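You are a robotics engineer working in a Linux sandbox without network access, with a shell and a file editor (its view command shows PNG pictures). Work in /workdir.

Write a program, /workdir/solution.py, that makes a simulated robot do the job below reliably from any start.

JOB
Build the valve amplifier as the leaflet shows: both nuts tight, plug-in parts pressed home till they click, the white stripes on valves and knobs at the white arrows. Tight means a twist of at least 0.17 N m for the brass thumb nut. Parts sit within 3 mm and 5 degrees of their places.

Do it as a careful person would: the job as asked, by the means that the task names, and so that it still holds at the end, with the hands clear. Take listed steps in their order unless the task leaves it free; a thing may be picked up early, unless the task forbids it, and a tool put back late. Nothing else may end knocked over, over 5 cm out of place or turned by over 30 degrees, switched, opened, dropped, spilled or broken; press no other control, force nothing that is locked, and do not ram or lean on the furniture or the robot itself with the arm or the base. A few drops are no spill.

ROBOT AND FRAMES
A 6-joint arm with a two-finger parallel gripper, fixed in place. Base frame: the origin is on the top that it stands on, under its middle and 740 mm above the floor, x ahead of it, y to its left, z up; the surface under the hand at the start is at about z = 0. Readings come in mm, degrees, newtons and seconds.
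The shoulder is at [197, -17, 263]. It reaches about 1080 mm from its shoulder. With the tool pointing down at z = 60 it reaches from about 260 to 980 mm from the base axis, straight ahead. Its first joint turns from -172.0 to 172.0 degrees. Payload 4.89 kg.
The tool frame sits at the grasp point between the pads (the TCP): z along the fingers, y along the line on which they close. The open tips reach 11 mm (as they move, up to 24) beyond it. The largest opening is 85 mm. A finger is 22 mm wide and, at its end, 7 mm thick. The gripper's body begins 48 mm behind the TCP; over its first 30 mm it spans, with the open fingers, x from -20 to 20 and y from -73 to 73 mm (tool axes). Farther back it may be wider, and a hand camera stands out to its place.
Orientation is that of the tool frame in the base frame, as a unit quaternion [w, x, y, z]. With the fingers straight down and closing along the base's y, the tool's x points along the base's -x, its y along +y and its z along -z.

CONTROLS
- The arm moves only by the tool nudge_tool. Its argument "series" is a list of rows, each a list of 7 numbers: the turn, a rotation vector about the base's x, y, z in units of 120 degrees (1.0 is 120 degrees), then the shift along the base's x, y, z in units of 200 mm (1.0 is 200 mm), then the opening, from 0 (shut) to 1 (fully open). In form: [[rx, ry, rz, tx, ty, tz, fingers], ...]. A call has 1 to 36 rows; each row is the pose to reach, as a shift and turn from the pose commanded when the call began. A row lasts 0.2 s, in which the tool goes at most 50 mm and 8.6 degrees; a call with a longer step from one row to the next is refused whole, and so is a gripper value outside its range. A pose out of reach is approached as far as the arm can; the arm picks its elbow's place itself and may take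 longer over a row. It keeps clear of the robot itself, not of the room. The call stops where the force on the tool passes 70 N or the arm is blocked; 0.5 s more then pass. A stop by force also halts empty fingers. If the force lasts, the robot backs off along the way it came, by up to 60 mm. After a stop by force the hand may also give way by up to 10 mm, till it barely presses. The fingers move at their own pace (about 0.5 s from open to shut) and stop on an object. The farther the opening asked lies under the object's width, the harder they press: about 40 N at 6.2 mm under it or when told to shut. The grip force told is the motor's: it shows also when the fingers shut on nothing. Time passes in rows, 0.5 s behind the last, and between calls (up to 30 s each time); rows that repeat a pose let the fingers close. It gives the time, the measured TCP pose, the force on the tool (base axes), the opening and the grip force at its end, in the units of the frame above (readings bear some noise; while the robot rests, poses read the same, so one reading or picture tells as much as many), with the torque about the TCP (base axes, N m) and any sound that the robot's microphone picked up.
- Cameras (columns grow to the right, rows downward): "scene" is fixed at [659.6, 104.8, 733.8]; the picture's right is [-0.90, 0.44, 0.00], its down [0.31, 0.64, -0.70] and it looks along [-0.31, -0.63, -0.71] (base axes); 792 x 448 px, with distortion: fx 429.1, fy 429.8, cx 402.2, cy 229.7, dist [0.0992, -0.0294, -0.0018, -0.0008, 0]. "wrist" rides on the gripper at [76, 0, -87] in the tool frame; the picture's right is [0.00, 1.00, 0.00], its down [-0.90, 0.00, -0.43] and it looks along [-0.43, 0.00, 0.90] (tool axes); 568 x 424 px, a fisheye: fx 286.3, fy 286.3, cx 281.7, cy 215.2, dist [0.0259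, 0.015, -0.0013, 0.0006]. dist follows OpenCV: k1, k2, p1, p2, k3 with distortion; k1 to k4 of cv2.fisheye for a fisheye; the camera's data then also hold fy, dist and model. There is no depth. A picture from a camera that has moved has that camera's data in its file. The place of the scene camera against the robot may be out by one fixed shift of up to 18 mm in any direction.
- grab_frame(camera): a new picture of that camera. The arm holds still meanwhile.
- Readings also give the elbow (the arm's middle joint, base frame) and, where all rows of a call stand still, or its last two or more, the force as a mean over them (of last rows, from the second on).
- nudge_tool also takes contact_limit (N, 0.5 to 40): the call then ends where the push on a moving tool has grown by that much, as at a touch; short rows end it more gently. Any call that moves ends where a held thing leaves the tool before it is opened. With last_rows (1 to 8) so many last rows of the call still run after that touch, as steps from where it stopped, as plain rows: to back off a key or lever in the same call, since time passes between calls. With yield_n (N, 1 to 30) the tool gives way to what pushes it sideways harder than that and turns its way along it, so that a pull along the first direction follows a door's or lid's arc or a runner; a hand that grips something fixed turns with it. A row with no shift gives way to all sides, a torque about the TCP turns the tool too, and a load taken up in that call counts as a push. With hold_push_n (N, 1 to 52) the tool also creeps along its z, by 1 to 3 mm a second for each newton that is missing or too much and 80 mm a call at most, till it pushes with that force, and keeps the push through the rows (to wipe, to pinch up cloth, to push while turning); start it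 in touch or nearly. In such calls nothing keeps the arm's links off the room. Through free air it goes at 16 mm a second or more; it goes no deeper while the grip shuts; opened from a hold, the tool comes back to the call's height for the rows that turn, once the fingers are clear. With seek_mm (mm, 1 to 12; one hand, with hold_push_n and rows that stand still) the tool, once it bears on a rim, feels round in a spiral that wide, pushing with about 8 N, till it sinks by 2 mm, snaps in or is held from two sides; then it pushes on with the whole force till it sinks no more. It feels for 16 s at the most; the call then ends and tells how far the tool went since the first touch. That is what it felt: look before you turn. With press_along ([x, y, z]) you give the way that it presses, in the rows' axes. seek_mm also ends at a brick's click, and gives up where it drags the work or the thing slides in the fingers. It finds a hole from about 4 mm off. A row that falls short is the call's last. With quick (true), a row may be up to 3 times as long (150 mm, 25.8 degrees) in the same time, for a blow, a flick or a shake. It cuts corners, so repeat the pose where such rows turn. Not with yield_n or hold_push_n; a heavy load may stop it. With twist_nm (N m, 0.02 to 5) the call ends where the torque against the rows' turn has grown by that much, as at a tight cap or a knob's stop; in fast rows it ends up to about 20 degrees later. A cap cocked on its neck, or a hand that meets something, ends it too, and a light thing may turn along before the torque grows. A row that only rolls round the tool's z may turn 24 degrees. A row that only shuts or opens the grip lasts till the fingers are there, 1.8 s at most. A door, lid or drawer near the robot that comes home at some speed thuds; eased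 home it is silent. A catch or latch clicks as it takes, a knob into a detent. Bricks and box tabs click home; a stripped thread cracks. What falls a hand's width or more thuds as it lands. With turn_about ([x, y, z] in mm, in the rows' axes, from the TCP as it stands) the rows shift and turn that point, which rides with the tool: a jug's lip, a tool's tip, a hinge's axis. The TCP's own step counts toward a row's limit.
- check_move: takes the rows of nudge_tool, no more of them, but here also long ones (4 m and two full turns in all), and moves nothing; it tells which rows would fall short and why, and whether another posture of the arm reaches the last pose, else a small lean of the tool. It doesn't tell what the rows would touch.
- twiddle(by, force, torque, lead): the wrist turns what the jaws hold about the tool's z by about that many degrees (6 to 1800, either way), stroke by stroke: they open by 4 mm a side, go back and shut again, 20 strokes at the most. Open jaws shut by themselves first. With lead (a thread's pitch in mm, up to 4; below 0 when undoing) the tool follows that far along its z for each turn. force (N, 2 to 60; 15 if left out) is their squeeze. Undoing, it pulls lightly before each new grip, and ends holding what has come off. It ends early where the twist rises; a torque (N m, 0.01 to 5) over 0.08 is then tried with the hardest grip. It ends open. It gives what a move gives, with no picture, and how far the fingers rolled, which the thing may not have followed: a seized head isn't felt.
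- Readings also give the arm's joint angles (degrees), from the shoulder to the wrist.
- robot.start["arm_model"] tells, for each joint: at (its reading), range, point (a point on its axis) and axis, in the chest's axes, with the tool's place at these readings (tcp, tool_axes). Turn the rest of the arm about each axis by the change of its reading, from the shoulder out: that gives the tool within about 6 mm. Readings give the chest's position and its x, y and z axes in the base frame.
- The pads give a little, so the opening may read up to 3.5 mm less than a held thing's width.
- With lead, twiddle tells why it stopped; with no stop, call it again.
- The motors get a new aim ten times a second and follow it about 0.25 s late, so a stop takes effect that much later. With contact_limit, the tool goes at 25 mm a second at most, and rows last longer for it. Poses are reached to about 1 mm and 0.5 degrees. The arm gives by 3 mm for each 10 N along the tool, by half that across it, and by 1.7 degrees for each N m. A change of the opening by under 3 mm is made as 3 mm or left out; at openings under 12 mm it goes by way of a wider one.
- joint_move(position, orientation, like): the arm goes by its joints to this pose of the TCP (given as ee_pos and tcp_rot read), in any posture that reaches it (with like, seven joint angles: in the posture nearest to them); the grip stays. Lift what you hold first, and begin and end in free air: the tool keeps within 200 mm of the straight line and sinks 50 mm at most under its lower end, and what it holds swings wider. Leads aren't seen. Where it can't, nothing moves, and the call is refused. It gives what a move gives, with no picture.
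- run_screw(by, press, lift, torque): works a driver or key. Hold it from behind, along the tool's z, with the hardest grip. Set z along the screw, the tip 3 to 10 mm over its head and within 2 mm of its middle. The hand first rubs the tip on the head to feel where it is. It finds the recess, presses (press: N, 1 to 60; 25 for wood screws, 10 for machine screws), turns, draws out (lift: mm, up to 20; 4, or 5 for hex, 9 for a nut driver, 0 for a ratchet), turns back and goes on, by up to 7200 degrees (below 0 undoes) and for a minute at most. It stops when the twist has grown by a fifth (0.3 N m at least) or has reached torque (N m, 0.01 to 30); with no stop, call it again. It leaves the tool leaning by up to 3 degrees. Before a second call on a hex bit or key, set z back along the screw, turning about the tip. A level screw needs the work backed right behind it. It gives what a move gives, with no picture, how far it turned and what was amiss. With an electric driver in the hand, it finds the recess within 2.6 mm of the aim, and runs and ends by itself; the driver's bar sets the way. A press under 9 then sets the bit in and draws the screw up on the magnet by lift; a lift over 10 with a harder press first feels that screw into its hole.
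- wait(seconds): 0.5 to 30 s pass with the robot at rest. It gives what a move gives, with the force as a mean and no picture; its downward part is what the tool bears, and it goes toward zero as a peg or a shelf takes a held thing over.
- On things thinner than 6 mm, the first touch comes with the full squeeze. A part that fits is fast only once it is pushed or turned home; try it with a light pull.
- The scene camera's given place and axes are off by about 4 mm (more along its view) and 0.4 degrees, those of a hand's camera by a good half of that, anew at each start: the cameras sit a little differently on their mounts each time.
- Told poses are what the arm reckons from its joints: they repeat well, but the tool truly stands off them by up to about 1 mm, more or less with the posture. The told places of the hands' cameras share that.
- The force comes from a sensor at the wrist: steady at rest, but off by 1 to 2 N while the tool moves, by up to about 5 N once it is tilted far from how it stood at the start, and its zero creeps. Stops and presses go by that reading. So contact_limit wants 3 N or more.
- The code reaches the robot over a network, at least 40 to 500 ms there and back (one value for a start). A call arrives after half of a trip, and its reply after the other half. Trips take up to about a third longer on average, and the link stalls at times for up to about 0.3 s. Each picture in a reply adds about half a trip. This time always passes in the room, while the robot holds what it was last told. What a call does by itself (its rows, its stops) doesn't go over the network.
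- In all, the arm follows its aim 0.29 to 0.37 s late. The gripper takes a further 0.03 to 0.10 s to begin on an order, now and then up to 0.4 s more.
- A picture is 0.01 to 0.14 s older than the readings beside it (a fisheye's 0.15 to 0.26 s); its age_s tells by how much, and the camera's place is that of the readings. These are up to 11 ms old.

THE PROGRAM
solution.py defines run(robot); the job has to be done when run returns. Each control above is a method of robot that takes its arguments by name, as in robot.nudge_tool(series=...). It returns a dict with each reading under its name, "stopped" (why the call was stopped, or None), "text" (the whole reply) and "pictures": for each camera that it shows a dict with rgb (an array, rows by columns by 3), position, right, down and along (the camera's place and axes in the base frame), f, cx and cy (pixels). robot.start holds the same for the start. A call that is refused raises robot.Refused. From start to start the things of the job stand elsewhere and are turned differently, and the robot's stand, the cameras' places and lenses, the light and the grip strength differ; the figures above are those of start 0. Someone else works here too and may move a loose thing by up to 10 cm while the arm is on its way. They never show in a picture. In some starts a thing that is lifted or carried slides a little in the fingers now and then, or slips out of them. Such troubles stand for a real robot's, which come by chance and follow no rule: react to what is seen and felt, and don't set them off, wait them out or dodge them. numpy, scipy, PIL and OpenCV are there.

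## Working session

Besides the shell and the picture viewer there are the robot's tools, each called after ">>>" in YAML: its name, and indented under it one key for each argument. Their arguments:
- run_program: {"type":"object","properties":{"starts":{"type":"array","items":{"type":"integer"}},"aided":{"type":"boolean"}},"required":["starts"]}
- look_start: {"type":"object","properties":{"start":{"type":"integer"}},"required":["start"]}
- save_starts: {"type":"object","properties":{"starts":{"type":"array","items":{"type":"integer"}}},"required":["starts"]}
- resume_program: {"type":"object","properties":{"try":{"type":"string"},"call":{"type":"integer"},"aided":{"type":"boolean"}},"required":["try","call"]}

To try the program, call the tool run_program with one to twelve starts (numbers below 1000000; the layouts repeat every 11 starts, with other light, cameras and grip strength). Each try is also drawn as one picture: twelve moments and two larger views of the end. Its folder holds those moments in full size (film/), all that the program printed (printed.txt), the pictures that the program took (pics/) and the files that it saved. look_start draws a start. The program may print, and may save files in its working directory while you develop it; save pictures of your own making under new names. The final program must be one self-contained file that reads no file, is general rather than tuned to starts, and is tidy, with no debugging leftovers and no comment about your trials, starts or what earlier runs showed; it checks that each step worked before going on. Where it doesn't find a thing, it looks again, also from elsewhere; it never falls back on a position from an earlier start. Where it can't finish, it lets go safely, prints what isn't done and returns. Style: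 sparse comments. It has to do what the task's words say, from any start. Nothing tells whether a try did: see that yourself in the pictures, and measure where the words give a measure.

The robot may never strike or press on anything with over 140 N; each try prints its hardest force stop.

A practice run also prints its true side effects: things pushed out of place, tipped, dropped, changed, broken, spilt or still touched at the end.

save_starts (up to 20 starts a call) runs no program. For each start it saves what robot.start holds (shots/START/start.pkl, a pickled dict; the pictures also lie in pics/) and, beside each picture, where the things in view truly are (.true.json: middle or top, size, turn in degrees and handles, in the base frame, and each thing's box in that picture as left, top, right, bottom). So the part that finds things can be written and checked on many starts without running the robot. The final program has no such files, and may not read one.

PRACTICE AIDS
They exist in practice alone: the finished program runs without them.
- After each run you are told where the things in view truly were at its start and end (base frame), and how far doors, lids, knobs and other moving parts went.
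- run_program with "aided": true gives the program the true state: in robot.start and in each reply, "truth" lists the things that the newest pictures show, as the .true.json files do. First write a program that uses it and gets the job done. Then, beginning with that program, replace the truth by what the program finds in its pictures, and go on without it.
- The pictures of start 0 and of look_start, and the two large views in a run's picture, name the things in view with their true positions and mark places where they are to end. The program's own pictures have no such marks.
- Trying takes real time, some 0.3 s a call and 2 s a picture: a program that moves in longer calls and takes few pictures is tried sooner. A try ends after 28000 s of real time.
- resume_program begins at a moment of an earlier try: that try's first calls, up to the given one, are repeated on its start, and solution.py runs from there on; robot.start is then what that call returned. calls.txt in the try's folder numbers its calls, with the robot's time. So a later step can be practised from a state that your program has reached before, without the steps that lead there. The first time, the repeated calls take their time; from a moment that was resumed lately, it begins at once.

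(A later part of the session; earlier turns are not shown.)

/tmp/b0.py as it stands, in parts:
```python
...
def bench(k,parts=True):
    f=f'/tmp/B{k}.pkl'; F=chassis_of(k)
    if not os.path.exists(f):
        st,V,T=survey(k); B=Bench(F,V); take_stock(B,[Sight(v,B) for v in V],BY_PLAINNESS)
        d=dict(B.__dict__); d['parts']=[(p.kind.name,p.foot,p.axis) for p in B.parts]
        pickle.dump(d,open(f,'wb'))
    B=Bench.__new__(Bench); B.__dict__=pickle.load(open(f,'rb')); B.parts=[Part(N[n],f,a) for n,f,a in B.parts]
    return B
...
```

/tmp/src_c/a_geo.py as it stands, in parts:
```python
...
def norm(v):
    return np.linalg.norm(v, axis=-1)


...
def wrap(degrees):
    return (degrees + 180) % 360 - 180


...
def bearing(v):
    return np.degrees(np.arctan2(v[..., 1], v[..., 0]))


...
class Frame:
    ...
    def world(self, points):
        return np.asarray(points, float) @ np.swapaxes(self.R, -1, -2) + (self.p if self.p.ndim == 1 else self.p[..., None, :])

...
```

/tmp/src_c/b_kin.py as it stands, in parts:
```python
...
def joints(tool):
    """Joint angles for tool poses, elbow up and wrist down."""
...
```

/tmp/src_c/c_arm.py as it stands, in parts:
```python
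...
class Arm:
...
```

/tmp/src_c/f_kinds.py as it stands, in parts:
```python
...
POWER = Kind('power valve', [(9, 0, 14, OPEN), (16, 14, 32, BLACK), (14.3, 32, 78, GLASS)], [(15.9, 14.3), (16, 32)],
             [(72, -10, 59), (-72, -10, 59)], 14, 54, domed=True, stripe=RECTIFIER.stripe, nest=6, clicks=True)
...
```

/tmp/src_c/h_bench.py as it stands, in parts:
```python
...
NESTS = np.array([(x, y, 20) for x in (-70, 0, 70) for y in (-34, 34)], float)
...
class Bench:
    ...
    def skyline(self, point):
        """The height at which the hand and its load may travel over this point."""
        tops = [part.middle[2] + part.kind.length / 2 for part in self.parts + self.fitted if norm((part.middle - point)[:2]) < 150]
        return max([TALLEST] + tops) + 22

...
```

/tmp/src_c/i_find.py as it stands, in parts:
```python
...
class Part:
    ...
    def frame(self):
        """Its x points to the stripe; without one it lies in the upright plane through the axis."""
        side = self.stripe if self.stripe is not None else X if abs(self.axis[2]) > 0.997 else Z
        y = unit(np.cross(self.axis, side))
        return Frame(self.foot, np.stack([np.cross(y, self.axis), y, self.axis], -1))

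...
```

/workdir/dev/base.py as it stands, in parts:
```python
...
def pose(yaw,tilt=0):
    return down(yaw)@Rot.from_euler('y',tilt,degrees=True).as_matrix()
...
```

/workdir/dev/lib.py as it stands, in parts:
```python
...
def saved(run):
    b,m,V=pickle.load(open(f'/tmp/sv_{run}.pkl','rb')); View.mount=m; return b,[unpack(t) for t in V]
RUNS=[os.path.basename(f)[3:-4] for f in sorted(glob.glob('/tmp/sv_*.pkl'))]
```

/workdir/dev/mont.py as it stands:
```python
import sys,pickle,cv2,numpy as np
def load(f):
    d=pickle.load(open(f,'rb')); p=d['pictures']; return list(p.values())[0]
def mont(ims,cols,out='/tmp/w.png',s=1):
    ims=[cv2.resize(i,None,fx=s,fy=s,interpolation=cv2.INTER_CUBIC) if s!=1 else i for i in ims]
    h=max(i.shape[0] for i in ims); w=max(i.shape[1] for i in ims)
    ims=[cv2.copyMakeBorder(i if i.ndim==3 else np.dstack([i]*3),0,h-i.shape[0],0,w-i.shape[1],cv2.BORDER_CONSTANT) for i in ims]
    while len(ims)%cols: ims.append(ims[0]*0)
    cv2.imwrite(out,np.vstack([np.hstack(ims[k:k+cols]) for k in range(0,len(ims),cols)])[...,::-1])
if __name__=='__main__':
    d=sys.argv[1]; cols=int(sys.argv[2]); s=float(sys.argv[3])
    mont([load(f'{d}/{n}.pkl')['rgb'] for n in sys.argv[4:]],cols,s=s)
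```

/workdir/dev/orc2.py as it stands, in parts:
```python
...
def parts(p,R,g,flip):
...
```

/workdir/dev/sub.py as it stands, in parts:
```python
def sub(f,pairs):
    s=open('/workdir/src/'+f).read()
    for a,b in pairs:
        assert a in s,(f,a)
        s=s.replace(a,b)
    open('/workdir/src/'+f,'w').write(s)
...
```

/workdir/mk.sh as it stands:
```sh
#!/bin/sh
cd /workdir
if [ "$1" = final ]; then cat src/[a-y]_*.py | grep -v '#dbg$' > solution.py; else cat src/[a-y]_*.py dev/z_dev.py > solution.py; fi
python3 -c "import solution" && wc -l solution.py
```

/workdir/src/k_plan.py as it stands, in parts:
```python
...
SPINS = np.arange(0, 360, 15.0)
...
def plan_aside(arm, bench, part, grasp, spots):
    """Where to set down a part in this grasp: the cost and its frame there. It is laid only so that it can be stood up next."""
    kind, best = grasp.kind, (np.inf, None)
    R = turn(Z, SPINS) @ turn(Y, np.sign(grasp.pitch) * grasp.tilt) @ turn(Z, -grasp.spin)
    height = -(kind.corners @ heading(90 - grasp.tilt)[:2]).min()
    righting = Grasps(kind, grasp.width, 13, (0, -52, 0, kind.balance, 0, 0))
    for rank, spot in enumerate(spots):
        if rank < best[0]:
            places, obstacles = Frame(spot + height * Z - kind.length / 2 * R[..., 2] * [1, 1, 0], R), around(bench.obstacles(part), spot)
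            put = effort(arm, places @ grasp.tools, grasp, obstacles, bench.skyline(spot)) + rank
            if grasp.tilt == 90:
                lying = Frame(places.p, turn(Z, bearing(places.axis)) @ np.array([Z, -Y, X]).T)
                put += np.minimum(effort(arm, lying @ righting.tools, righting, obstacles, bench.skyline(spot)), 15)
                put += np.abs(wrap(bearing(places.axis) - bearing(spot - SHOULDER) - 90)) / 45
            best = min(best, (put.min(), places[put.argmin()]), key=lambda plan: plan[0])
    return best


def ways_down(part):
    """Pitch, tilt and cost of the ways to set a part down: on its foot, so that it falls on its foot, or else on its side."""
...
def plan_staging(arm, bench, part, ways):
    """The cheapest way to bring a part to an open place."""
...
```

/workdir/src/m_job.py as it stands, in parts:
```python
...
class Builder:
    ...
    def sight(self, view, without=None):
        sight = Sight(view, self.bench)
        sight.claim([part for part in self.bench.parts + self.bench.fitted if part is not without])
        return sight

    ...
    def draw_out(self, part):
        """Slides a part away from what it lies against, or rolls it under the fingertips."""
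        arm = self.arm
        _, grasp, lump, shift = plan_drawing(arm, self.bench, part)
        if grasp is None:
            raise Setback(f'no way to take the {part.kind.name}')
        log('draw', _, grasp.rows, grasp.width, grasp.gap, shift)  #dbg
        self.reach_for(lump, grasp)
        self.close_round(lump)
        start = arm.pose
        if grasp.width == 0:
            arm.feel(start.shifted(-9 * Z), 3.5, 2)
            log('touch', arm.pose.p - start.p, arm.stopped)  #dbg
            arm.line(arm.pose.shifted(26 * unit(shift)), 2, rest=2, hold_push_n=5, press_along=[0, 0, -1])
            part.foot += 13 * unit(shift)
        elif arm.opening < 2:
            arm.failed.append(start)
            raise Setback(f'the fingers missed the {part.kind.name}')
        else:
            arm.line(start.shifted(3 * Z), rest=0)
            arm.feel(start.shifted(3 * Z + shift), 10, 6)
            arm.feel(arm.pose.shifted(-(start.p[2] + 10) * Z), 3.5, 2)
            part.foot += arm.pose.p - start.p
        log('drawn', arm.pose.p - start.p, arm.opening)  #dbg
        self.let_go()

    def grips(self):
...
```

```bash
cd /workdir; cat src/i_find.py; cat /tmp/t9.py; cat dev/lib.py
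```

```text
# ---------------------------------------------------------------- finding parts

class Part:
    def __init__(self, kind, foot, axis=Z, score=0.0, stripe=None):
        self.kind, self.foot, self.axis, self.score = kind, np.array(foot, float), np.array(axis, float), score
        self.stripe, self.attempts = stripe, 0

    def moved(self, by):
        return Part(self.kind, by.world(self.foot), by.R @ self.axis, self.score, None if self.stripe is None else by.R @ self.stripe)

    def reversed(self):
        return Part(self.kind, self.foot + self.axis * self.kind.length, -self.axis, self.score)

    @property
    def middle(self):
        return self.foot + self.axis * self.kind.length / 2

    @property
    def upright(self):
        return self.axis[2] > 0.99999

    @property
    def level(self):
        return abs(self.axis[2]) > 0.99999

    @property
    def frame(self):
        """Its x points to the stripe; without one it lies in the upright plane through the axis."""
        side = self.stripe if self.stripe is not None else X if abs(self.axis[2]) > 0.997 else Z
        y = unit(np.cross(self.axis, side))
        return Frame(self.foot, np.stack([np.cross(y, self.axis), y, self.axis], -1))

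    def hull(self):
        ring = heading(np.arange(0, 360, 30.0))
        return self.frame.world(np.concatenate([radius * ring + height * Z for radius, height in self.kind.corners if radius >= 0]))

    def solids(self):
        kind = self.kind
        return [Drum(self.frame, r, low, kind.length if i == len(kind.drums) - 1 else high) for i, (r, low, high, _) in enumerate(kind.drums)]


class Sight:
    """A view weighed against what should lie behind the parts in it."""

    def __init__(self, view, bench):
        self.view, self.eye, self.open = view, view.eye.p, view.free
        self.logs = Layer(np.log(view.smooth() + 25), 3.2, 5.65)
        rows, cols = view.free.shape
        rays = view.rays(np.stack(np.meshgrid(np.arange(0.5, cols, 2), np.arange(0.5, rows, 2)), -1))
        to_table = np.where(rays[..., 2] < -0.05, -self.eye[2] / np.minimum(rays[..., 2], -0.05), 9000)
        hits = np.array([to_table] + [block.hit_by(self.eye, rays) for block in bench.blocks()])
        points = self.eye + rays * hits.min(0)[..., None]
        table = (hits.argmin(0) == 0) & (bench.inland(points) > 0)
        dark, foam = hits.argmin(0) == 2, np.zeros_like(table)
        if bench.foam:
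            dark |= hits.argmin(0) == len(hits) - 1
            foam = (hits.argmin(0) == len(hits) - 1) & (points[..., 2] > 19.9) & (norm(points[..., None, :] - bench.foam.world(NESTS)).min(-1) > 11)

        def full(image):
            return cv2.resize(np.float32(image), (cols, rows), interpolation=cv2.INTER_NEAREST)

        self.depth = np.uint16(cv2.dilate(full(hits.min(0)), None) + 0.5)
        table, foam, dark = [cv2.erode(full(mask), np.ones((7, 7))) > 0 for mask in (table, foam, dark)]
        self.plain, tone = np.uint8(table | dark), tones(view) - bench.tone
        like = {paint: likeness(tone, paint) for paint in PAINTS}
        ground = np.select([table, foam, dark], [np.maximum(like[TABLE], like[SHADE]), like[FOAM], np.maximum(like[FOAM], like[BLACK])],
                           np.max([like[paint] for paint in (TABLE, SHADE, FOAM, BLACK, GLASS, STEEL, RUST, WHITE)], 0))
        for metal in (STEEL, BRASS):
            like[metal] = np.maximum(like[metal], np.where(tone[..., 0] > 0.08, like[WHITE], -99))
        self.odds = {paint: Layer(like[paint] - np.maximum(ground, 2.5), -3, 3) for paint in range(BLACK, WHITE)}

    def claim(self, parts):
        """Leaves out what these parts cover."""
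        self.open = self.view.free.copy()
        ring = heading(np.arange(0, 360, 30.0))
        for part in parts:
            for solid in part.solids():
                rims = [(solid.radius + 1) * ring + (solid.middle + end * solid.half) * Z for end in (-1, 1)]
                points = solid.frame.world(np.concatenate(rims))
                if (self.view.eye.local(points)[:, 2] > 10).all():
                    cv2.fillConvexPoly(self.open, cv2.convexHull(np.int32(np.round(self.view.project(points)))), 0)

    def shows(self, points, pixels):
        return sample(self.open, pixels) * (norm(points - self.eye) < sample(self.depth, pixels) + 6)


def match(kind, feet, axes, sights, samples=96, edges=True):
    """How well parts at these poses explain the colours and the edges in the pictures."""
    if kind.skin is None:
        kind.prepare()
    sums = np.zeros((4, len(feet)))
    middles = feet + axes * kind.length / 2
    for sight in sights:
        view = sight.view
        centre = view.project(middles)
        i = np.nonzero((np.abs(centre - view.K[:2, 2]) < view.K[:2, 2] + 15).all(-1))[0]
        if not len(i):
            continue
        weight = np.minimum(300 / norm(middles[i] - sight.eye), 1.5) ** 2
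        frames, eyes, index = facing(kind, feet[i], axes[i], sight.eye)
        if samples:
            points, paints = frames.world(kind.skin[0][index, :samples]), kind.skin[1][index, :samples]
            pixels = view.project(points)
            shown = sight.shows(points, pixels)
            odds = sum((paints == paint) * sight.odds[paint].at(pixels) for paint in np.unique(paints))
            sums[:2, i] += weight * [(odds * shown).mean(1), (shown * (0.4 + 0.6 * sample(sight.plain, pixels))).mean(1)]
        if edges:
            points, tangents, _ = kind.outline(eyes)
            points, ahead = frames.world(points), frames.world(points + 0.1 * tangents)
            pixels = view.project(points)
            shown = sight.shows(points, pixels) * kind.shown[index] / kind.shown[index].sum(1, keepdims=True)
            along = 0.8 * unit(view.project(ahead) - pixels)
            across, lengthwise = [norm(sight.logs.at(pixels + d) - sight.logs.at(pixels - d)) for d in (along[..., ::-1] * [1, -1], along)]
            sums[2:, i] += weight * [(np.log((across + 0.06) / (0.7 * lengthwise + 0.06)) * shown).sum(1), shown.sum(1)]
    return sums[0] / (sums[1] + 0.15), sums[2] / (sums[3] + 0.15)


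def rating(part, sights):
    colour, edge = match(part.kind, part.foot[None], part.axis[None], sights)
    return colour[0] + 3 * edge[0]


def climb(rate, starts, spreads, rounds, tries):
    """Random hill climbing from several starts at once; `rate` scores rows of parameters."""
    rng, best = np.random.default_rng(0), np.array(starts, float)
    for k in range(rounds):
        steps = rng.standard_normal((len(best), tries // 2, best.shape[1])) * spreads * 0.72 ** k
        trials = best[:, None] + np.concatenate([steps, -steps, 0 * steps[:, :1]], 1)
        scores = rate(trials.reshape(-1, best.shape[1])).reshape(len(best), -1)
        order = np.argsort(-scores, 1)[:, :3]
        best = np.einsum('k,nkd->nd', [0.6, 0.25, 0.15], np.take_along_axis(trials, order[..., None], 1))
    return best, rate(best)


def unsupported(kind, feet, axes, bench):
    """How far parts at these poses float above what could bear them, or sink into it."""
    lying = np.sqrt(np.maximum(1 - axes[:, 2] ** 2, 0))
    gaps = [feet[:, 2] + axes[:, 2] * z - r * lying for r, low, high, _ in kind.drums for z in (low, high)]
    if kind.domed:
        gaps.append(feet[:, 2] + axes[:, 2] * kind.drums[-1][2] - kind.drums[-1][0])
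    radius = min(kind.drums[-1][0], kind.length / 2)
    core = feet + axes * np.linspace(radius, kind.length - radius, 4)[:, None, None]
    gaps += [block.distance(core).min(0) - radius for block in bench.blocks()]
    return np.abs(np.min(gaps, 0))


def refine(parts, bench, sights, spread, free, rounds=8):
    """Fits parts of one kind to the pictures: sliding them level, or with all their freedom."""
    kind = parts[0].kind

    def posed(rows):
        axes = unit(rows[:, 3:] / kind.length * 2)
        return rows[:, :3] - axes * kind.length / 2, axes

    def rate(rows):
        colour, edge = match(kind, *posed(rows), sights, 48)
        return colour + 3 * edge - (0.15 * np.maximum(unsupported(kind, *posed(rows), bench) - 2, 0) if free else 0)

    spreads = spread * (np.array([1, 1, 1, 1.2, 1.2, 1.2]) if free else np.array([1, 1, 0, 0, 0, 0]))
    rows, scores = climb(rate, [np.r_[part.middle, part.axis * kind.length / 2] for part in parts], spreads, rounds, 36 if free else 14)
    return [Part(kind, foot, axis, score) for foot, axis, score in zip(*posed(rows), scores)]


def rests(kind, bench, toppled):
    """The ways in which a part may rest: tilt, height of its middle, and the cells where it may."""
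    cells, half = bench.cells, kind.length / 2
    over_chassis = chassis_box(bench.chassis).distance(cells + 30 * Z) < 0
    foam = bench.foam_box().distance(cells + 10 * Z) if bench.foam else np.full(cells.shape[:2], 999)
    table = (bench.margin > 0) & ~over_chassis & (foam > 0) & bench.in_reach(cells) & (PEDESTAL.distance(cells) > 0)
    ways = [(0, half, table)] + [(0, half + 20, foam < 0)] * (not kind.domed)
    if toppled:
        ways += [(90, kind.radius - 1, table), (90, kind.radius + 19, foam < 0)]
        if not kind.domed and kind not in TWO_WAY:
            ways += [(180, half, table), (180, half + 20, foam < 0)]
        if kind.length > 2 * kind.radius:
            near = (foam < 0) | table & ((foam < 50) | (chassis_box(bench.chassis).distance(cells + 30 * Z) < 50))
            ways += [(t, half * np.cos(np.radians(t)) + 0.6 * kind.radius * np.sin(np.radians(t)), near) for t in (45, 70)]
    return ways


def leaders(scores, points, count):
    """The indices of the best scores, with no more than a sixth of them from one patch of the table."""
    order = np.argsort(-scores)
    patches = np.round(points[order, :2] / 60) @ [1, 1000]
    grouped, rank = np.argsort(patches, kind='stable'), np.zeros(len(order), int)
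    rank[grouped] = np.arange(len(order)) - np.searchsorted(patches[grouped], patches[grouped])
    return order[rank < count // 6][:count]


def search(kind, bench, sights, near=None, within=0, toppled=False):
    """The likeliest poses of a part of that kind, best first."""
    paints = [drum[3] for drum in kind.drums if drum[3] != OPEN] + [paint for _, paint in kind.face if paint == STEEL]
    hints = [np.any([sight.odds[paint].above(0.3) for paint in paints], 0) * sight.open for sight in sights]
    area = np.ones(bench.margin.shape, bool) if near is None else norm(bench.cells[..., :2] - near[:2]) < within
    middles, axes = [], []
    if kind.nest and bench.foam:
        middles.append(bench.foam.world(NESTS) + (kind.nest - 20 + kind.length / 2) * Z)
        middles[0] = middles[0][np.ones(6, bool) if near is None else norm(middles[0][:, :2] - near[:2]) < within]
        axes.append(np.tile(Z, (len(middles[0]), 1)))
    for tilt, height, allowed in rests(kind, bench, toppled):
        share, allowed = np.zeros(area.shape, np.float32), allowed & area
        if allowed.any():
            share[allowed] = mean_over([sight.view for sight in sights], hints, bench.cells[allowed] + height * Z)[0]
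        if kind is RING:
            share = cv2.dilate(share, np.ones((7, 7)))
        allowed = allowed & (share > (0.35 if tilt % 180 else 0.3))
        spots = bench.cells[allowed][leaders(share[allowed], bench.cells[allowed], 900)] + height * Z
        ways = turn(Z, np.arange(0, 360, 15.0)) @ turn(Y, float(tilt)) @ Z if tilt % 180 else [Z * (1 - tilt / 90)]
        middles.append(np.repeat(spots, len(ways), 0))
        axes.append(np.tile(ways, (len(spots), 1)))
    middles, axes = np.concatenate(middles), np.concatenate(axes)
    for samples in (10, 48):
        if not len(middles):
            return []
        batches = np.array_split(np.arange(len(axes)), 1 + len(axes) * samples // 50000)
        scores = np.hstack([match(kind, middles[i] - axes[i] * kind.length / 2, axes[i], sights, samples, samples > 10) for i in batches])
        order = leaders(scores[0] + 1.5 * scores[1] + 0.3 * (np.abs(axes[:, 2]) > 0.99), middles, 2400)
        middles, axes = middles[order], axes[order]
    seeds = []
    for middle, axis in zip(middles, axes):
        if len(seeds) < 8 and all(norm(middle - seed.middle) > 20 or axis @ seed.axis < 0.6 for seed in seeds):
            seeds.append(Part(kind, middle - axis * kind.length / 2, axis))
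    found = []
    for free in (False, True):
        group = [seed for seed in seeds if seed.level != free]
        found += refine(group, bench, sights, 3, free) if group else []
    return sorted(found, key=oddness)


def oddness(part):
    """Ranks poses: a tilted one has to fit the pictures better than a level one, and a nearly level one far better."""
    return -part.score + 0.1 * (part.axis[2] < 0) + (not part.level) * (0.4 + 0.5 * (abs(part.axis[2]) > 0.9))


def tell_apart(part, sights):
    """The rectifier and a power valve differ only in their bases and lengths."""
    if part.kind not in (RECTIFIER, POWER):
        return part
    return max([Part(kind, part.foot, part.axis, part.score, part.stripe) for kind in (RECTIFIER, POWER)], key=lambda twin: rating(twin, sights))


def take_stock(bench, sights, kinds, near=None, within=0):
    """Adds the parts of these kinds that the bench still lacks; among many kinds, the standing ones first."""
    for toppled, kind in [(False, kind) for kind in kinds if len(kinds) > 1] + [(True, kind) for kind in kinds]:
        while bench.lacks(kind):
            for sight in sights:
                sight.claim(bench.parts + bench.fitted)
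            found = search(kind, bench, sights, near, within, toppled or kind.domed)
            found = [tell_apart(part, sights) for part in found if part.score > LIKELY + 0.8 * (not toppled)]
            found = [part for part in found if bench.lacks(part.kind)
                     and not any(part.kind is ghost.kind and norm(part.middle - ghost.middle) < 12 for ghost in bench.ghosts)]
            if not found:
                break
            bench.parts.append(found[0])


BY_PLAINNESS = [TRANSFORMER, CAPACITOR, FUSE, NUT, RING, RECTIFIER, POWER, KNOB, PLATE, DRIVER]
LIKELY = 2.4


exec(open('/workdir/dev/lib.py').read()); log=lambda *a:None
class A: failed=[]; shunned=Arm.shunned
for run in RUNS[:4]:
    b,V=saved(run); arm=A(); ch=b.chassis
    spots=[('ch+y',ch.world([0,93,0]),ch.R[:,1]),('ch-y',ch.world([40,-98,0]),-ch.R[:,1]),('ch+x',ch.world([158,0,0]),ch.R[:,0]),('ped-y',np.array([0,-215.,0]),-Y),('ped+y',np.array([0,132.,0]),Y),('ped+x',np.array([148.,-100,0]),X)]
    if b.foam: spots+=[('foam',b.foam.world([0,58.5,0]),b.foam.R[:,1]),('foam',b.foam.world([0,-58.5,0]),-b.foam.R[:,1])]
    if b.leaflet: f=b.leaflet.frame; spots+=[('leaf',f.world([0,b.leaflet.middle[1],0])*[1,1,0],unit(f.R[:,0]*[1,1,0]))]
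    keep=list(b.parts)
    for name,p,n in spots:
        ax=unit(np.cross(Z,n)-0.02*Z); part=Part(POWER,p+16*n+15.3*Z-46*ax,ax)
        b.parts=[q for q in keep if norm(q.middle-part.middle)>90]+[part]
        if b.inland(part.middle)<30: continue
        c=plan_staging(arm,b,part,ways_down(part))[0]; d=plan_drawing(arm,b,part)
        print(run,name,round(c,1),round(d[0],1),d[1] and (d[1].rows,d[1].width),None if d[1] is None else round(unit(d[3])@n,2))
import pickle,glob,json,sys,time,os
for f in sorted(glob.glob('/workdir/src/[a-y]_*.py')): exec(compile(open(f).read(),f,'exec'))
np.set_printoptions(suppress=True,linewidth=200,precision=2)
sys.path.insert(0,'/workdir/dev')
from mont import mont
def shot(k): return pickle.load(open(f'/workdir/shots/{k}/start.pkl','rb'))
def truth(k):
    T=[]
    for f in glob.glob(f'/workdir/shots/*/pics/*.true.json'):
        if int(f.split('/')[3])%11==k%11:
            for t in json.load(open(f))['things']:
                if not any(u['name']==t['name'] and norm(np.subtract(u['centre'],t['centre']))<8 for u in T): T.append(t)
    return T
def survey(k):
    f=sorted(glob.glob(f'/workdir/runs/01[01]_start{k}/survey.pkl'))[-1]; st,out=pickle.load(open(f,'rb'))
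    T=[]
    for tr in [st['truth']]+[o[4] for o in out]:
        for t in tr:
            if not any(u['name']==t['name'] and norm(np.subtract(u['centre'],t['centre']))<8 for u in T): T.append(t)
    return st,[View(o[0],Frame(o[1],o[2]),o[3]) for o in out],T
def oldview(run,n):
    d=pickle.load(open(f'/workdir/runs/{run}/{n}.pkl','rb'))
    return View(d['pictures']['wrist'],Frame(*d['ee']) if 'ee' in d else None,d.get('opening',85))
def crop(v,P,mm,size=260,gamma=0.7):
    P=np.array(P,float); w=unit(P-v.eye.p); a=unit(np.cross(v.eye.R[:,1],w)); b=np.cross(w,a); t=np.linspace(-mm,mm,size)
    m=v.project(P+t[None,:,None]*a+t[:,None,None]*b).astype(np.float32)
    im=(255*(cv2.remap(v.rgb,m,None,cv2.INTER_CUBIC)/255)**gamma).astype(np.uint8)
    def to(Q):
        d=unit(np.asarray(Q)-v.eye.p); q=v.eye.p+d*(dot(P-v.eye.p,w)/(d@w))[...,None]-P
        return (np.stack([q@a,q@b],-1)/mm+1)*(size-1)/2
    return im,to
KN={'ring t':TRANSFORMER,'clamp ':PLATE,'brass ':NUT,'fuse c':FUSE,'blue c':CAPACITOR,'rectif':RECTIFIER,'power ':POWER,'driver':DRIVER,'red da':RING,'black ':KNOB}
def chassis_of(k):
    p,R,m=pickle.load(open('/workdir/dev/chassis.pkl','rb'))[k]; View.mount=m; return Frame(p,R)
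def unpack(t):
    rgb,p,R,K,dist,tp,tR,op=t
    return View(dict(rgb=rgb,position=p,right=R[:,0],down=R[:,1],along=R[:,2],f=K[0,0],fy=K[1,1],cx=K[0,2],cy=K[1,2],dist=dist,model='fisheye'),Frame(tp,tR),op)
def draw(v,p,mm=None,size=300,dots=True):
    k=p.kind; im,to=crop(v,p.middle,mm or np.hypot(k.length/2,k.radius)+4,size); fr,e,_=facing(k,p.foot[None],p.axis[None],v.eye.p); pts,_,sh=[c[0] for c in k.outline(e,48)]
    if dots:
        for q in to(fr[0].world(pts[sh&~k.hidden(pts,e[0])])): cv2.circle(im,np.int32(q*8).tolist(),6,(255,0,255),-1,cv2.LINE_AA,3)
    return im
def runview(run,call):
    L=json.load(open(f'/workdir/runs/{run}/looks.json')); l=min(L,key=lambda l:abs(l['call']-call))
    fs=sorted(glob.glob(f'/workdir/runs/{run}/pics/*_wrist.png'),key=lambda f:int(os.path.basename(f).split('_')[0]))[1:]
    f=fs[L.index(l)]; j=json.load(open(f[:-4]+'.json')); j['rgb']=cv2.imread(f)[...,::-1].copy()
    p,q,o=l['last']; View.mount=np.array(l['mount'])
    v=View(j,Frame(p,Rotation.from_quat([*q[1:],q[0]]).as_matrix()),o); v.truth=l['truth']; v.file=f
    return v
def runsurvey(run,n=14):
    L=json.load(open(f'/workdir/runs/{run}/looks.json'))
    V=[runview(run,l['call']) for l in L[1:1+n]]; View.mount=np.array(L[n+1]['mount'])
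    f=f'/workdir/runs/{run}/log.txt'; f=f if os.path.exists(f) else f'/workdir/runs/{run}/printed.txt'
    import re; line=[l for l in open(f) if re.search(r'#\d+ chassis \[',l)][0]; x=[float(t) for t in re.findall(r'-?\d+\.\d*',line.split('chassis')[1])]
    return Frame([x[0],x[1],0],turn(Z,x[3])),V
def picviews(run):
    """call number -> View for a run of the final build"""
    calls=[int(l.split()[0]) for l in open(f'/workdir/runs/{run}/calls.txt') if 'grab_frame' in l]
    fs=sorted(glob.glob(f'/workdir/runs/{run}/pics/*_wrist.png'),key=lambda f:int(os.path.basename(f).split('_')[0]))[1:]
    return dict(zip(calls,fs))
def fileview(f):
    j=json.load(open(f[:-4]+'.json')); j['rgb']=cv2.imread(f)[...,::-1].copy(); v=View(j)
    v.tool=v.told@CAMERA.inverse(); v.free=v.unhidden(); return v
def label(im,t):
    im=np.ascontiguousarray(im); cv2.putText(im,str(t),(4,16),0,0.5,(0,255,255),1,cv2.LINE_AA); return im
def finalsurvey(run):
    D=picviews(run); cs=sorted(D); View.mount=np.zeros(6); V=[fileview(D[c]) for c in cs[1:15]]
    g=spot_chassis(V[:7]); ch=find_chassis(V,g,True); return ch,V,D
def saved(run):
    b,m,V=pickle.load(open(f'/tmp/sv_{run}.pkl','rb')); View.mount=m; return b,[unpack(t) for t in V]
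RUNS=[os.path.basename(f)[3:-4] for f in sorted(glob.glob('/tmp/sv_*.pkl'))]
```

```bash
cd /workdir; cat > /tmp/e40.py <<'EOF'
exec(open('/workdir/dev/sub.py').read())
sub('k_plan.py',[
('''    """Where to set down a part in this grasp: the cost and its frame there. It is laid only so that it can be stood up next."""
''','''    """Where to set down a part in this grasp: the cost and its frame there.

    It is laid only so that it can be stood up next, and it is turned round if it stands with its stripe out of sight.
    """
'''),
('''    for rank, spot in enumerate(spots):
        if rank < best[0]:
''','''    blind = bool(part and part.upright and kind.stripe and part.stripe is None)
    unturned = blind * np.maximum(150 - np.abs(wrap(SPINS - grasp.spin)), 0) / 10
    for rank, spot in enumerate(spots):
        if rank < best[0]:
'''),
('obstacles, bench.skyline(spot)) + rank\n','obstacles, bench.skyline(spot)) + rank + unturned\n'),
])
sub('m_job.py',[
('''        log('drawn', arm.pose.p - start.p, arm.opening)  #dbg
''','''        log('drawn', arm.pose.p - start.p, arm.opening)  #dbg
        part.attempts -= 1
'''),
])
EOF
cat dev/sub.py; python3 /tmp/e40.py; cat > /tmp/t10.py <<'EOF'
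exec(open('/workdir/dev/lib.py').read()); log=lambda *a:None
class A: failed=[]; shunned=Arm.shunned
for run in RUNS[:11]:
    b,V=saved(run); arm=A()
    part=[p for p in b.parts if p.kind is POWER][0]
    out=[]
    for k in range(3):
        part.stripe=None
        c,g,place=plan_staging(arm,b,part,ways_down(part))
        if g is None: out.append(None); break
        out.append((round(c,1),int(g.pitch),round(wrap(bearing(place.R[:,0])-bearing(part.frame.R[:,0]))),place.p[:2].round(), joints(part.frame@g.tools)[5].round(), joints(place@g.tools)[5].round()))
        b.parts.remove(part); part=Part(POWER,place.p,place.axis); b.parts.append(part)
    print(run,*out)
EOF
python3 /tmp/t10.py; cat src/c_arm.py
```

```text
def sub(f,pairs):
    s=open('/workdir/src/'+f).read()
    for a,b in pairs:
        assert a in s,(f,a)
        s=s.replace(a,b)
    open('/workdir/src/'+f,'w').write(s)
def span(f,a,b,new):
    s=open('/workdir/src/'+f).read(); i=s.index(a); j=s.index(b,i) if b else len(s)
    open('/workdir/src/'+f,'w').write(s[:i]+new+s[j:])
# ---------------------------------------------------------------- moving

class Setback(Exception):
    """A step didn't work; it may be tried again."""


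class Arm:
    def __init__(self, robot):
        self.robot, self.asked, self.load, self.heard, self.failed = robot, 85.0, None, '', []
        self.note(robot.start)
        self.idle = self.force

    def note(self, reading):
        w, x, y, z = reading['tcp_rot']
        self.pose = Frame(reading['ee_pos'], Rotation.from_quat([x, y, z, w]).as_matrix())
        self.opening, self.force = reading['opening'], np.array(reading['contact_force'], float)
        self.stopped = reading['stopped']
        self.heard += str(reading.get('heard') or '')

    def order(self, control, **arguments):
        try:
            reading = getattr(self.robot, control)(**arguments)
        except self.robot.Refused as refusal:
            raise Setback(f'a move was refused ({refusal})') from refusal
        self.note(reading)
        return reading

    def send(self, turns, shifts, **options):
        rows = np.column_stack([np.divide(turns, 120), np.divide(shifts, 200), np.full(len(turns), self.asked / 85)])
        self.order('nudge_tool', series=rows.tolist(), **options)

    def line(self, goal, step=45, rest=1, **options):
        way, twist = goal.p - self.pose.p, rotvec(goal.R @ self.pose.R.T)
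        n = int(np.clip(np.ceil(max(norm(way) / step, norm(twist) / 8)), 1, 36 - rest))
        share = np.minimum(np.arange(1, n + 1 + rest) / n, 1)[:, None]
        self.send(twist * share, way * share, **options)

    def arrive(self, goal, within=5):
        if norm(self.pose.p - goal.p) > within:
            self.failed.append(goal)
            raise Setback(f'the arm fell short ({self.stopped or "out of reach"})')

    def settle(self, goal):
        for _ in range(2):
            if norm(goal.p - self.pose.p) > 0.3 or norm(rotvec(goal.R @ self.pose.R.T)) > 0.4:
                self.line(goal)

    def feel(self, goal, force, step=4):
        """Moves toward the goal till it meets that force; gives the distance left."""
        way = unit(goal.p - self.pose.p)
        self.line(goal, step, contact_limit=force)
        return (goal.p - self.pose.p) @ way

    def descend(self, goal):
        self.feel(goal, 12, 12)
        self.arrive(goal)
        self.idle = self.force

    @property
    def push(self):
        """What the tool meets, over what it felt in free air as it came down."""
        return self.force - self.idle

    def relax(self):
        if norm(self.push) > 5:
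            self.line(self.pose.shifted(self.push * [0.1, 0.1, 0.3]))

    def grip(self, opening):
        self.asked = float(np.clip(opening, 0, 85))
        self.line(self.pose, rest=2)

    def route(self, goal, obstacles):
        """Poses, one a row, from here to the goal by way of raised poses where the direct way is too tight."""
        ends = [joints(self.pose), joints(goal)]
        opening = self.asked if self.load is None else self.opening

        def room(poses):
            return clearance(poses, opening, obstacles, self.load)

        def raised(q, pose, height):
            out = heading(q[0])
            straight = Frame([*pose.p[:2], max(height, pose.p[2])], pose.R)
            reach = np.clip(dot(pose.p - SHOULDER, out), 430, 760)
            level = Frame((SHOULDER + reach * out + 134 * np.cross(Z, out)) * [1, 1, 0] + height * Z, downward(q[0] + 180 - q[5]))
            return [joints(f) for f in (straight, level) if room(f[None]).min() > 0]

        vias = [[[]] + [[q] for height in (240, 330, 430) for q in raised(end, pose, height)] for end, pose in zip(ends, (self.pose, goal))]
        ways = [np.array([ends[0], *a, *b, ends[1]]) for a in vias[0] for b in vias[1]]
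        ways.sort(key=lambda way: norm(np.diff(skeleton(way)[0].p, axis=0)).sum() + 20 * len(way))
        at_ends = room(skeleton(np.array(ends))[0])
        best = (-np.inf, None)
        for way in ways:
            poses = skeleton(np.concatenate([self.spread(a, b) for a, b in zip(way, way[1:])]))[0]
            wanted = np.minimum(*[at_ends[:, i, None] - 4 + 0.15 * norm(poses.p - end.p) for i, end in enumerate((self.pose, goal))])
            spare = (room(poses) - np.minimum(wanted, [[18], [5], [18]])).min()
            best = max(best, (spare, poses), key=lambda entry: entry[0])
            if spare >= 0:
                break
        if best[0] < -12:
            self.failed.append(goal)
            raise Setback('no free way for the arm')
        return best[1]

    @staticmethod
    def spread(a, b):
        poses = skeleton(np.linspace(a, b, 41))[0]
        cost = np.maximum(norm(np.diff(poses.p, axis=0)) / 42, norm(rotvec(poses.R[1:] @ np.swapaxes(poses.R[:-1], 1, 2))) / 7.8)
        run = np.r_[0, np.cumsum(cost + 1e-6)]
        share = np.interp(np.linspace(0, run[-1], int(np.ceil(run[-1])) + 1)[1:], run, np.linspace(0, 1, 41))
        return a + (b - a) * share[:, None]

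    def travel(self, goal, obstacles):
        poses, done = self.route(goal, obstacles), 0
        while done < len(poses.p):
            left = len(poses.p) - done
            rows = list(range(done, done + (left if left <= 21 else 18)))
            done = rows[-1] + 1
            part = poses[rows + rows[-1:]]
            self.send(rotvec(part.R @ self.pose.R.T), part.p - self.pose.p)
            self.arrive(part[-1], 6)

    def reaches(self, poses, obstacles):
        """Asks whether the arm could travel to the first of these poses and go on through the others."""
        try:
            way = self.route(poses[0], obstacles)
        except Setback:
            return False
        poses = [way[i] for i in range(0, len(way.p), 1 + len(way.p) // 24)] + poses
        turns = [np.zeros(3)]
        for pose in poses:
            short = rotvec(pose.R @ self.pose.R.T)
            turns.append(min((short, short - 360 * unit(short)), key=lambda twist: norm(twist - turns[-1])))
        rows = [[*twist / 120, *(pose.p - self.pose.p) / 200, self.asked / 85] for twist, pose in zip(turns[1:], poses)]
        with suppress(self.robot.Refused):
            return 'would fall short' not in self.robot.check_move(series=rows)['text']
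        return True

    def shunned(self, poses):
        """How often a move to about these poses has failed."""
        return sum(((norm(poses.p - pose.p) < 40) * (0.35 * (poses.axis @ pose.axis > 0.993) + 0.65 * (dot(poses.R, pose.R).sum(-1) > 2.94))
                    for pose in self.failed), np.zeros(len(poses.p)))

    def look(self):
        return View(self.robot.grab_frame(camera='wrist')['pictures']['wrist'], self.pose, self.opening)

Traceback (most recent call last):
  File "/tmp/t10.py", line 5, in <module>
    part=[p for p in b.parts if p.kind is POWER][0]
         ~~~~~~~~~~~~~~~~~~~~~~~~~~~~~~~~~~~~~~~^^^
IndexError: list index out of range
```

```bash
cd /workdir; cat > /tmp/t10.py <<'EOF'
exec(open('/workdir/dev/lib.py').read()); log=lambda *a:None
class A: failed=[]; shunned=Arm.shunned
for run in RUNS[:11]:
    b,V=saved(run); arm=A()
    if not b.foam: continue
    part=Part(POWER,b.foam.world(NESTS)[1]+(6-20)*Z); b.parts=[p for p in b.parts if norm((p.foot-part.foot)[:2])>20]+[part]
    out=[]
    for k in range(3):
        part.stripe=None
        c,g,place=plan_staging(arm,b,part,ways_down(part))
        if g is None: out.append(None); break
        out.append((round(float(c),1),int(g.pitch),round(wrap(bearing(place.R[:,0])-bearing(part.frame.R[:,0]))),place.p[:2].round(), int(joints(part.frame@g.tools)[5]), int(joints(place@g.tools)[5])))
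        b.parts.remove(part); part=Part(POWER,place.p,place.axis); b.parts.append(part)
    print(run,*out)
EOF
python3 /tmp/t10.py
```

```text
021_start16 (2.1, 0, 150, array([ 477., -292.]), 7, -109) (2.2, 0, -150, array([ 477., -292.]), -5, 144) (2.2, 0, -150, array([ 477., -292.]), -5, 144)
021_start18 (2.2, 0, 150, array([485., 382.]), 6, -136) (2.2, 0, -150, array([485., 382.]), -1, 148) (2.2, 0, -150, array([485., 382.]), -1, 148)
021_start19 (2.6, 12, 150, array([ 472., -304.]), -14, -121) (2.2, 0, -150, array([ 472., -304.]), -6, 143) (2.2, 0, -150, array([ 472., -304.]), -6, 143)
021_start24 (2.5, -12, -150, array([769., 115.]), -7, 122) (2.6, 0, -150, array([769., 115.]), -1, 148) (2.6, 0, -150, array([769., 115.]), -1, 148)
023_start25 (2.6, -12, 150, array([  63., -618.]), 146, -13) (2.2, 0, 150, array([  63., -618.]), 2, -147) (2.2, 0, 150, array([  63., -618.]), 2, -147)
023_start26 (2.2, 0, 150, array([  70., -614.]), 4, -146) (2.2, 0, 150, array([  70., -614.]), 3, -146) (2.2, 0, 150, array([  70., -614.]), 3, -146)
023_start33 (2.1, 0, 150, array([ 410., -408.]), -1, -123) (2.2, 0, -150, array([ 410., -408.]), -3, 146) (2.2, 0, -150, array([ 410., -408.]), -3, 146)
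023_start34 (2.2, 0, 150, array([ 483., -330.]), -7, -127) (2.2, 0, -150, array([ 483., -330.]), -7, 142) (2.2, 0, -150, array([ 483., -330.]), -7, 142)
024_start28 (2.1, 0, 150, array([ 441., -338.]), 7, -101) (2.2, 0, 150, array([ 441., -338.]), 3, -146) (2.2, 0, 150, array([ 441., -338.]), 3, -146)
024_start31 (2.1, 0, 150, array([ 485., -279.]), -3, -123) (2.2, 0, -150, array([ 485., -279.]), -3, 146) (2.2, 0, -150, array([ 485., -279.]), -3, 146)
024_start32 (2.2, 0, 150, array([ 205., -742.]), 6, -149) (2.2, 0, 150, array([ 205., -742.]), 0, -149) (2.2, 0, 150, array([ 205., -742.]), 0, -149)
```

```bash
cd /workdir; ./mk.sh final; python3 /tmp/unused.py; cp solution.py dev/final_d.py; rm -rf /tmp/src_d; cp -r src /tmp/src_d; wc -l solution.py; grep -n "dbg\|log(\|DEV" solution.py | grep -v "np.log" | head; python3 -c "import solution"
```

```text
2036 solution.py
undefined []
long lines 10 148
2036 solution.py
```

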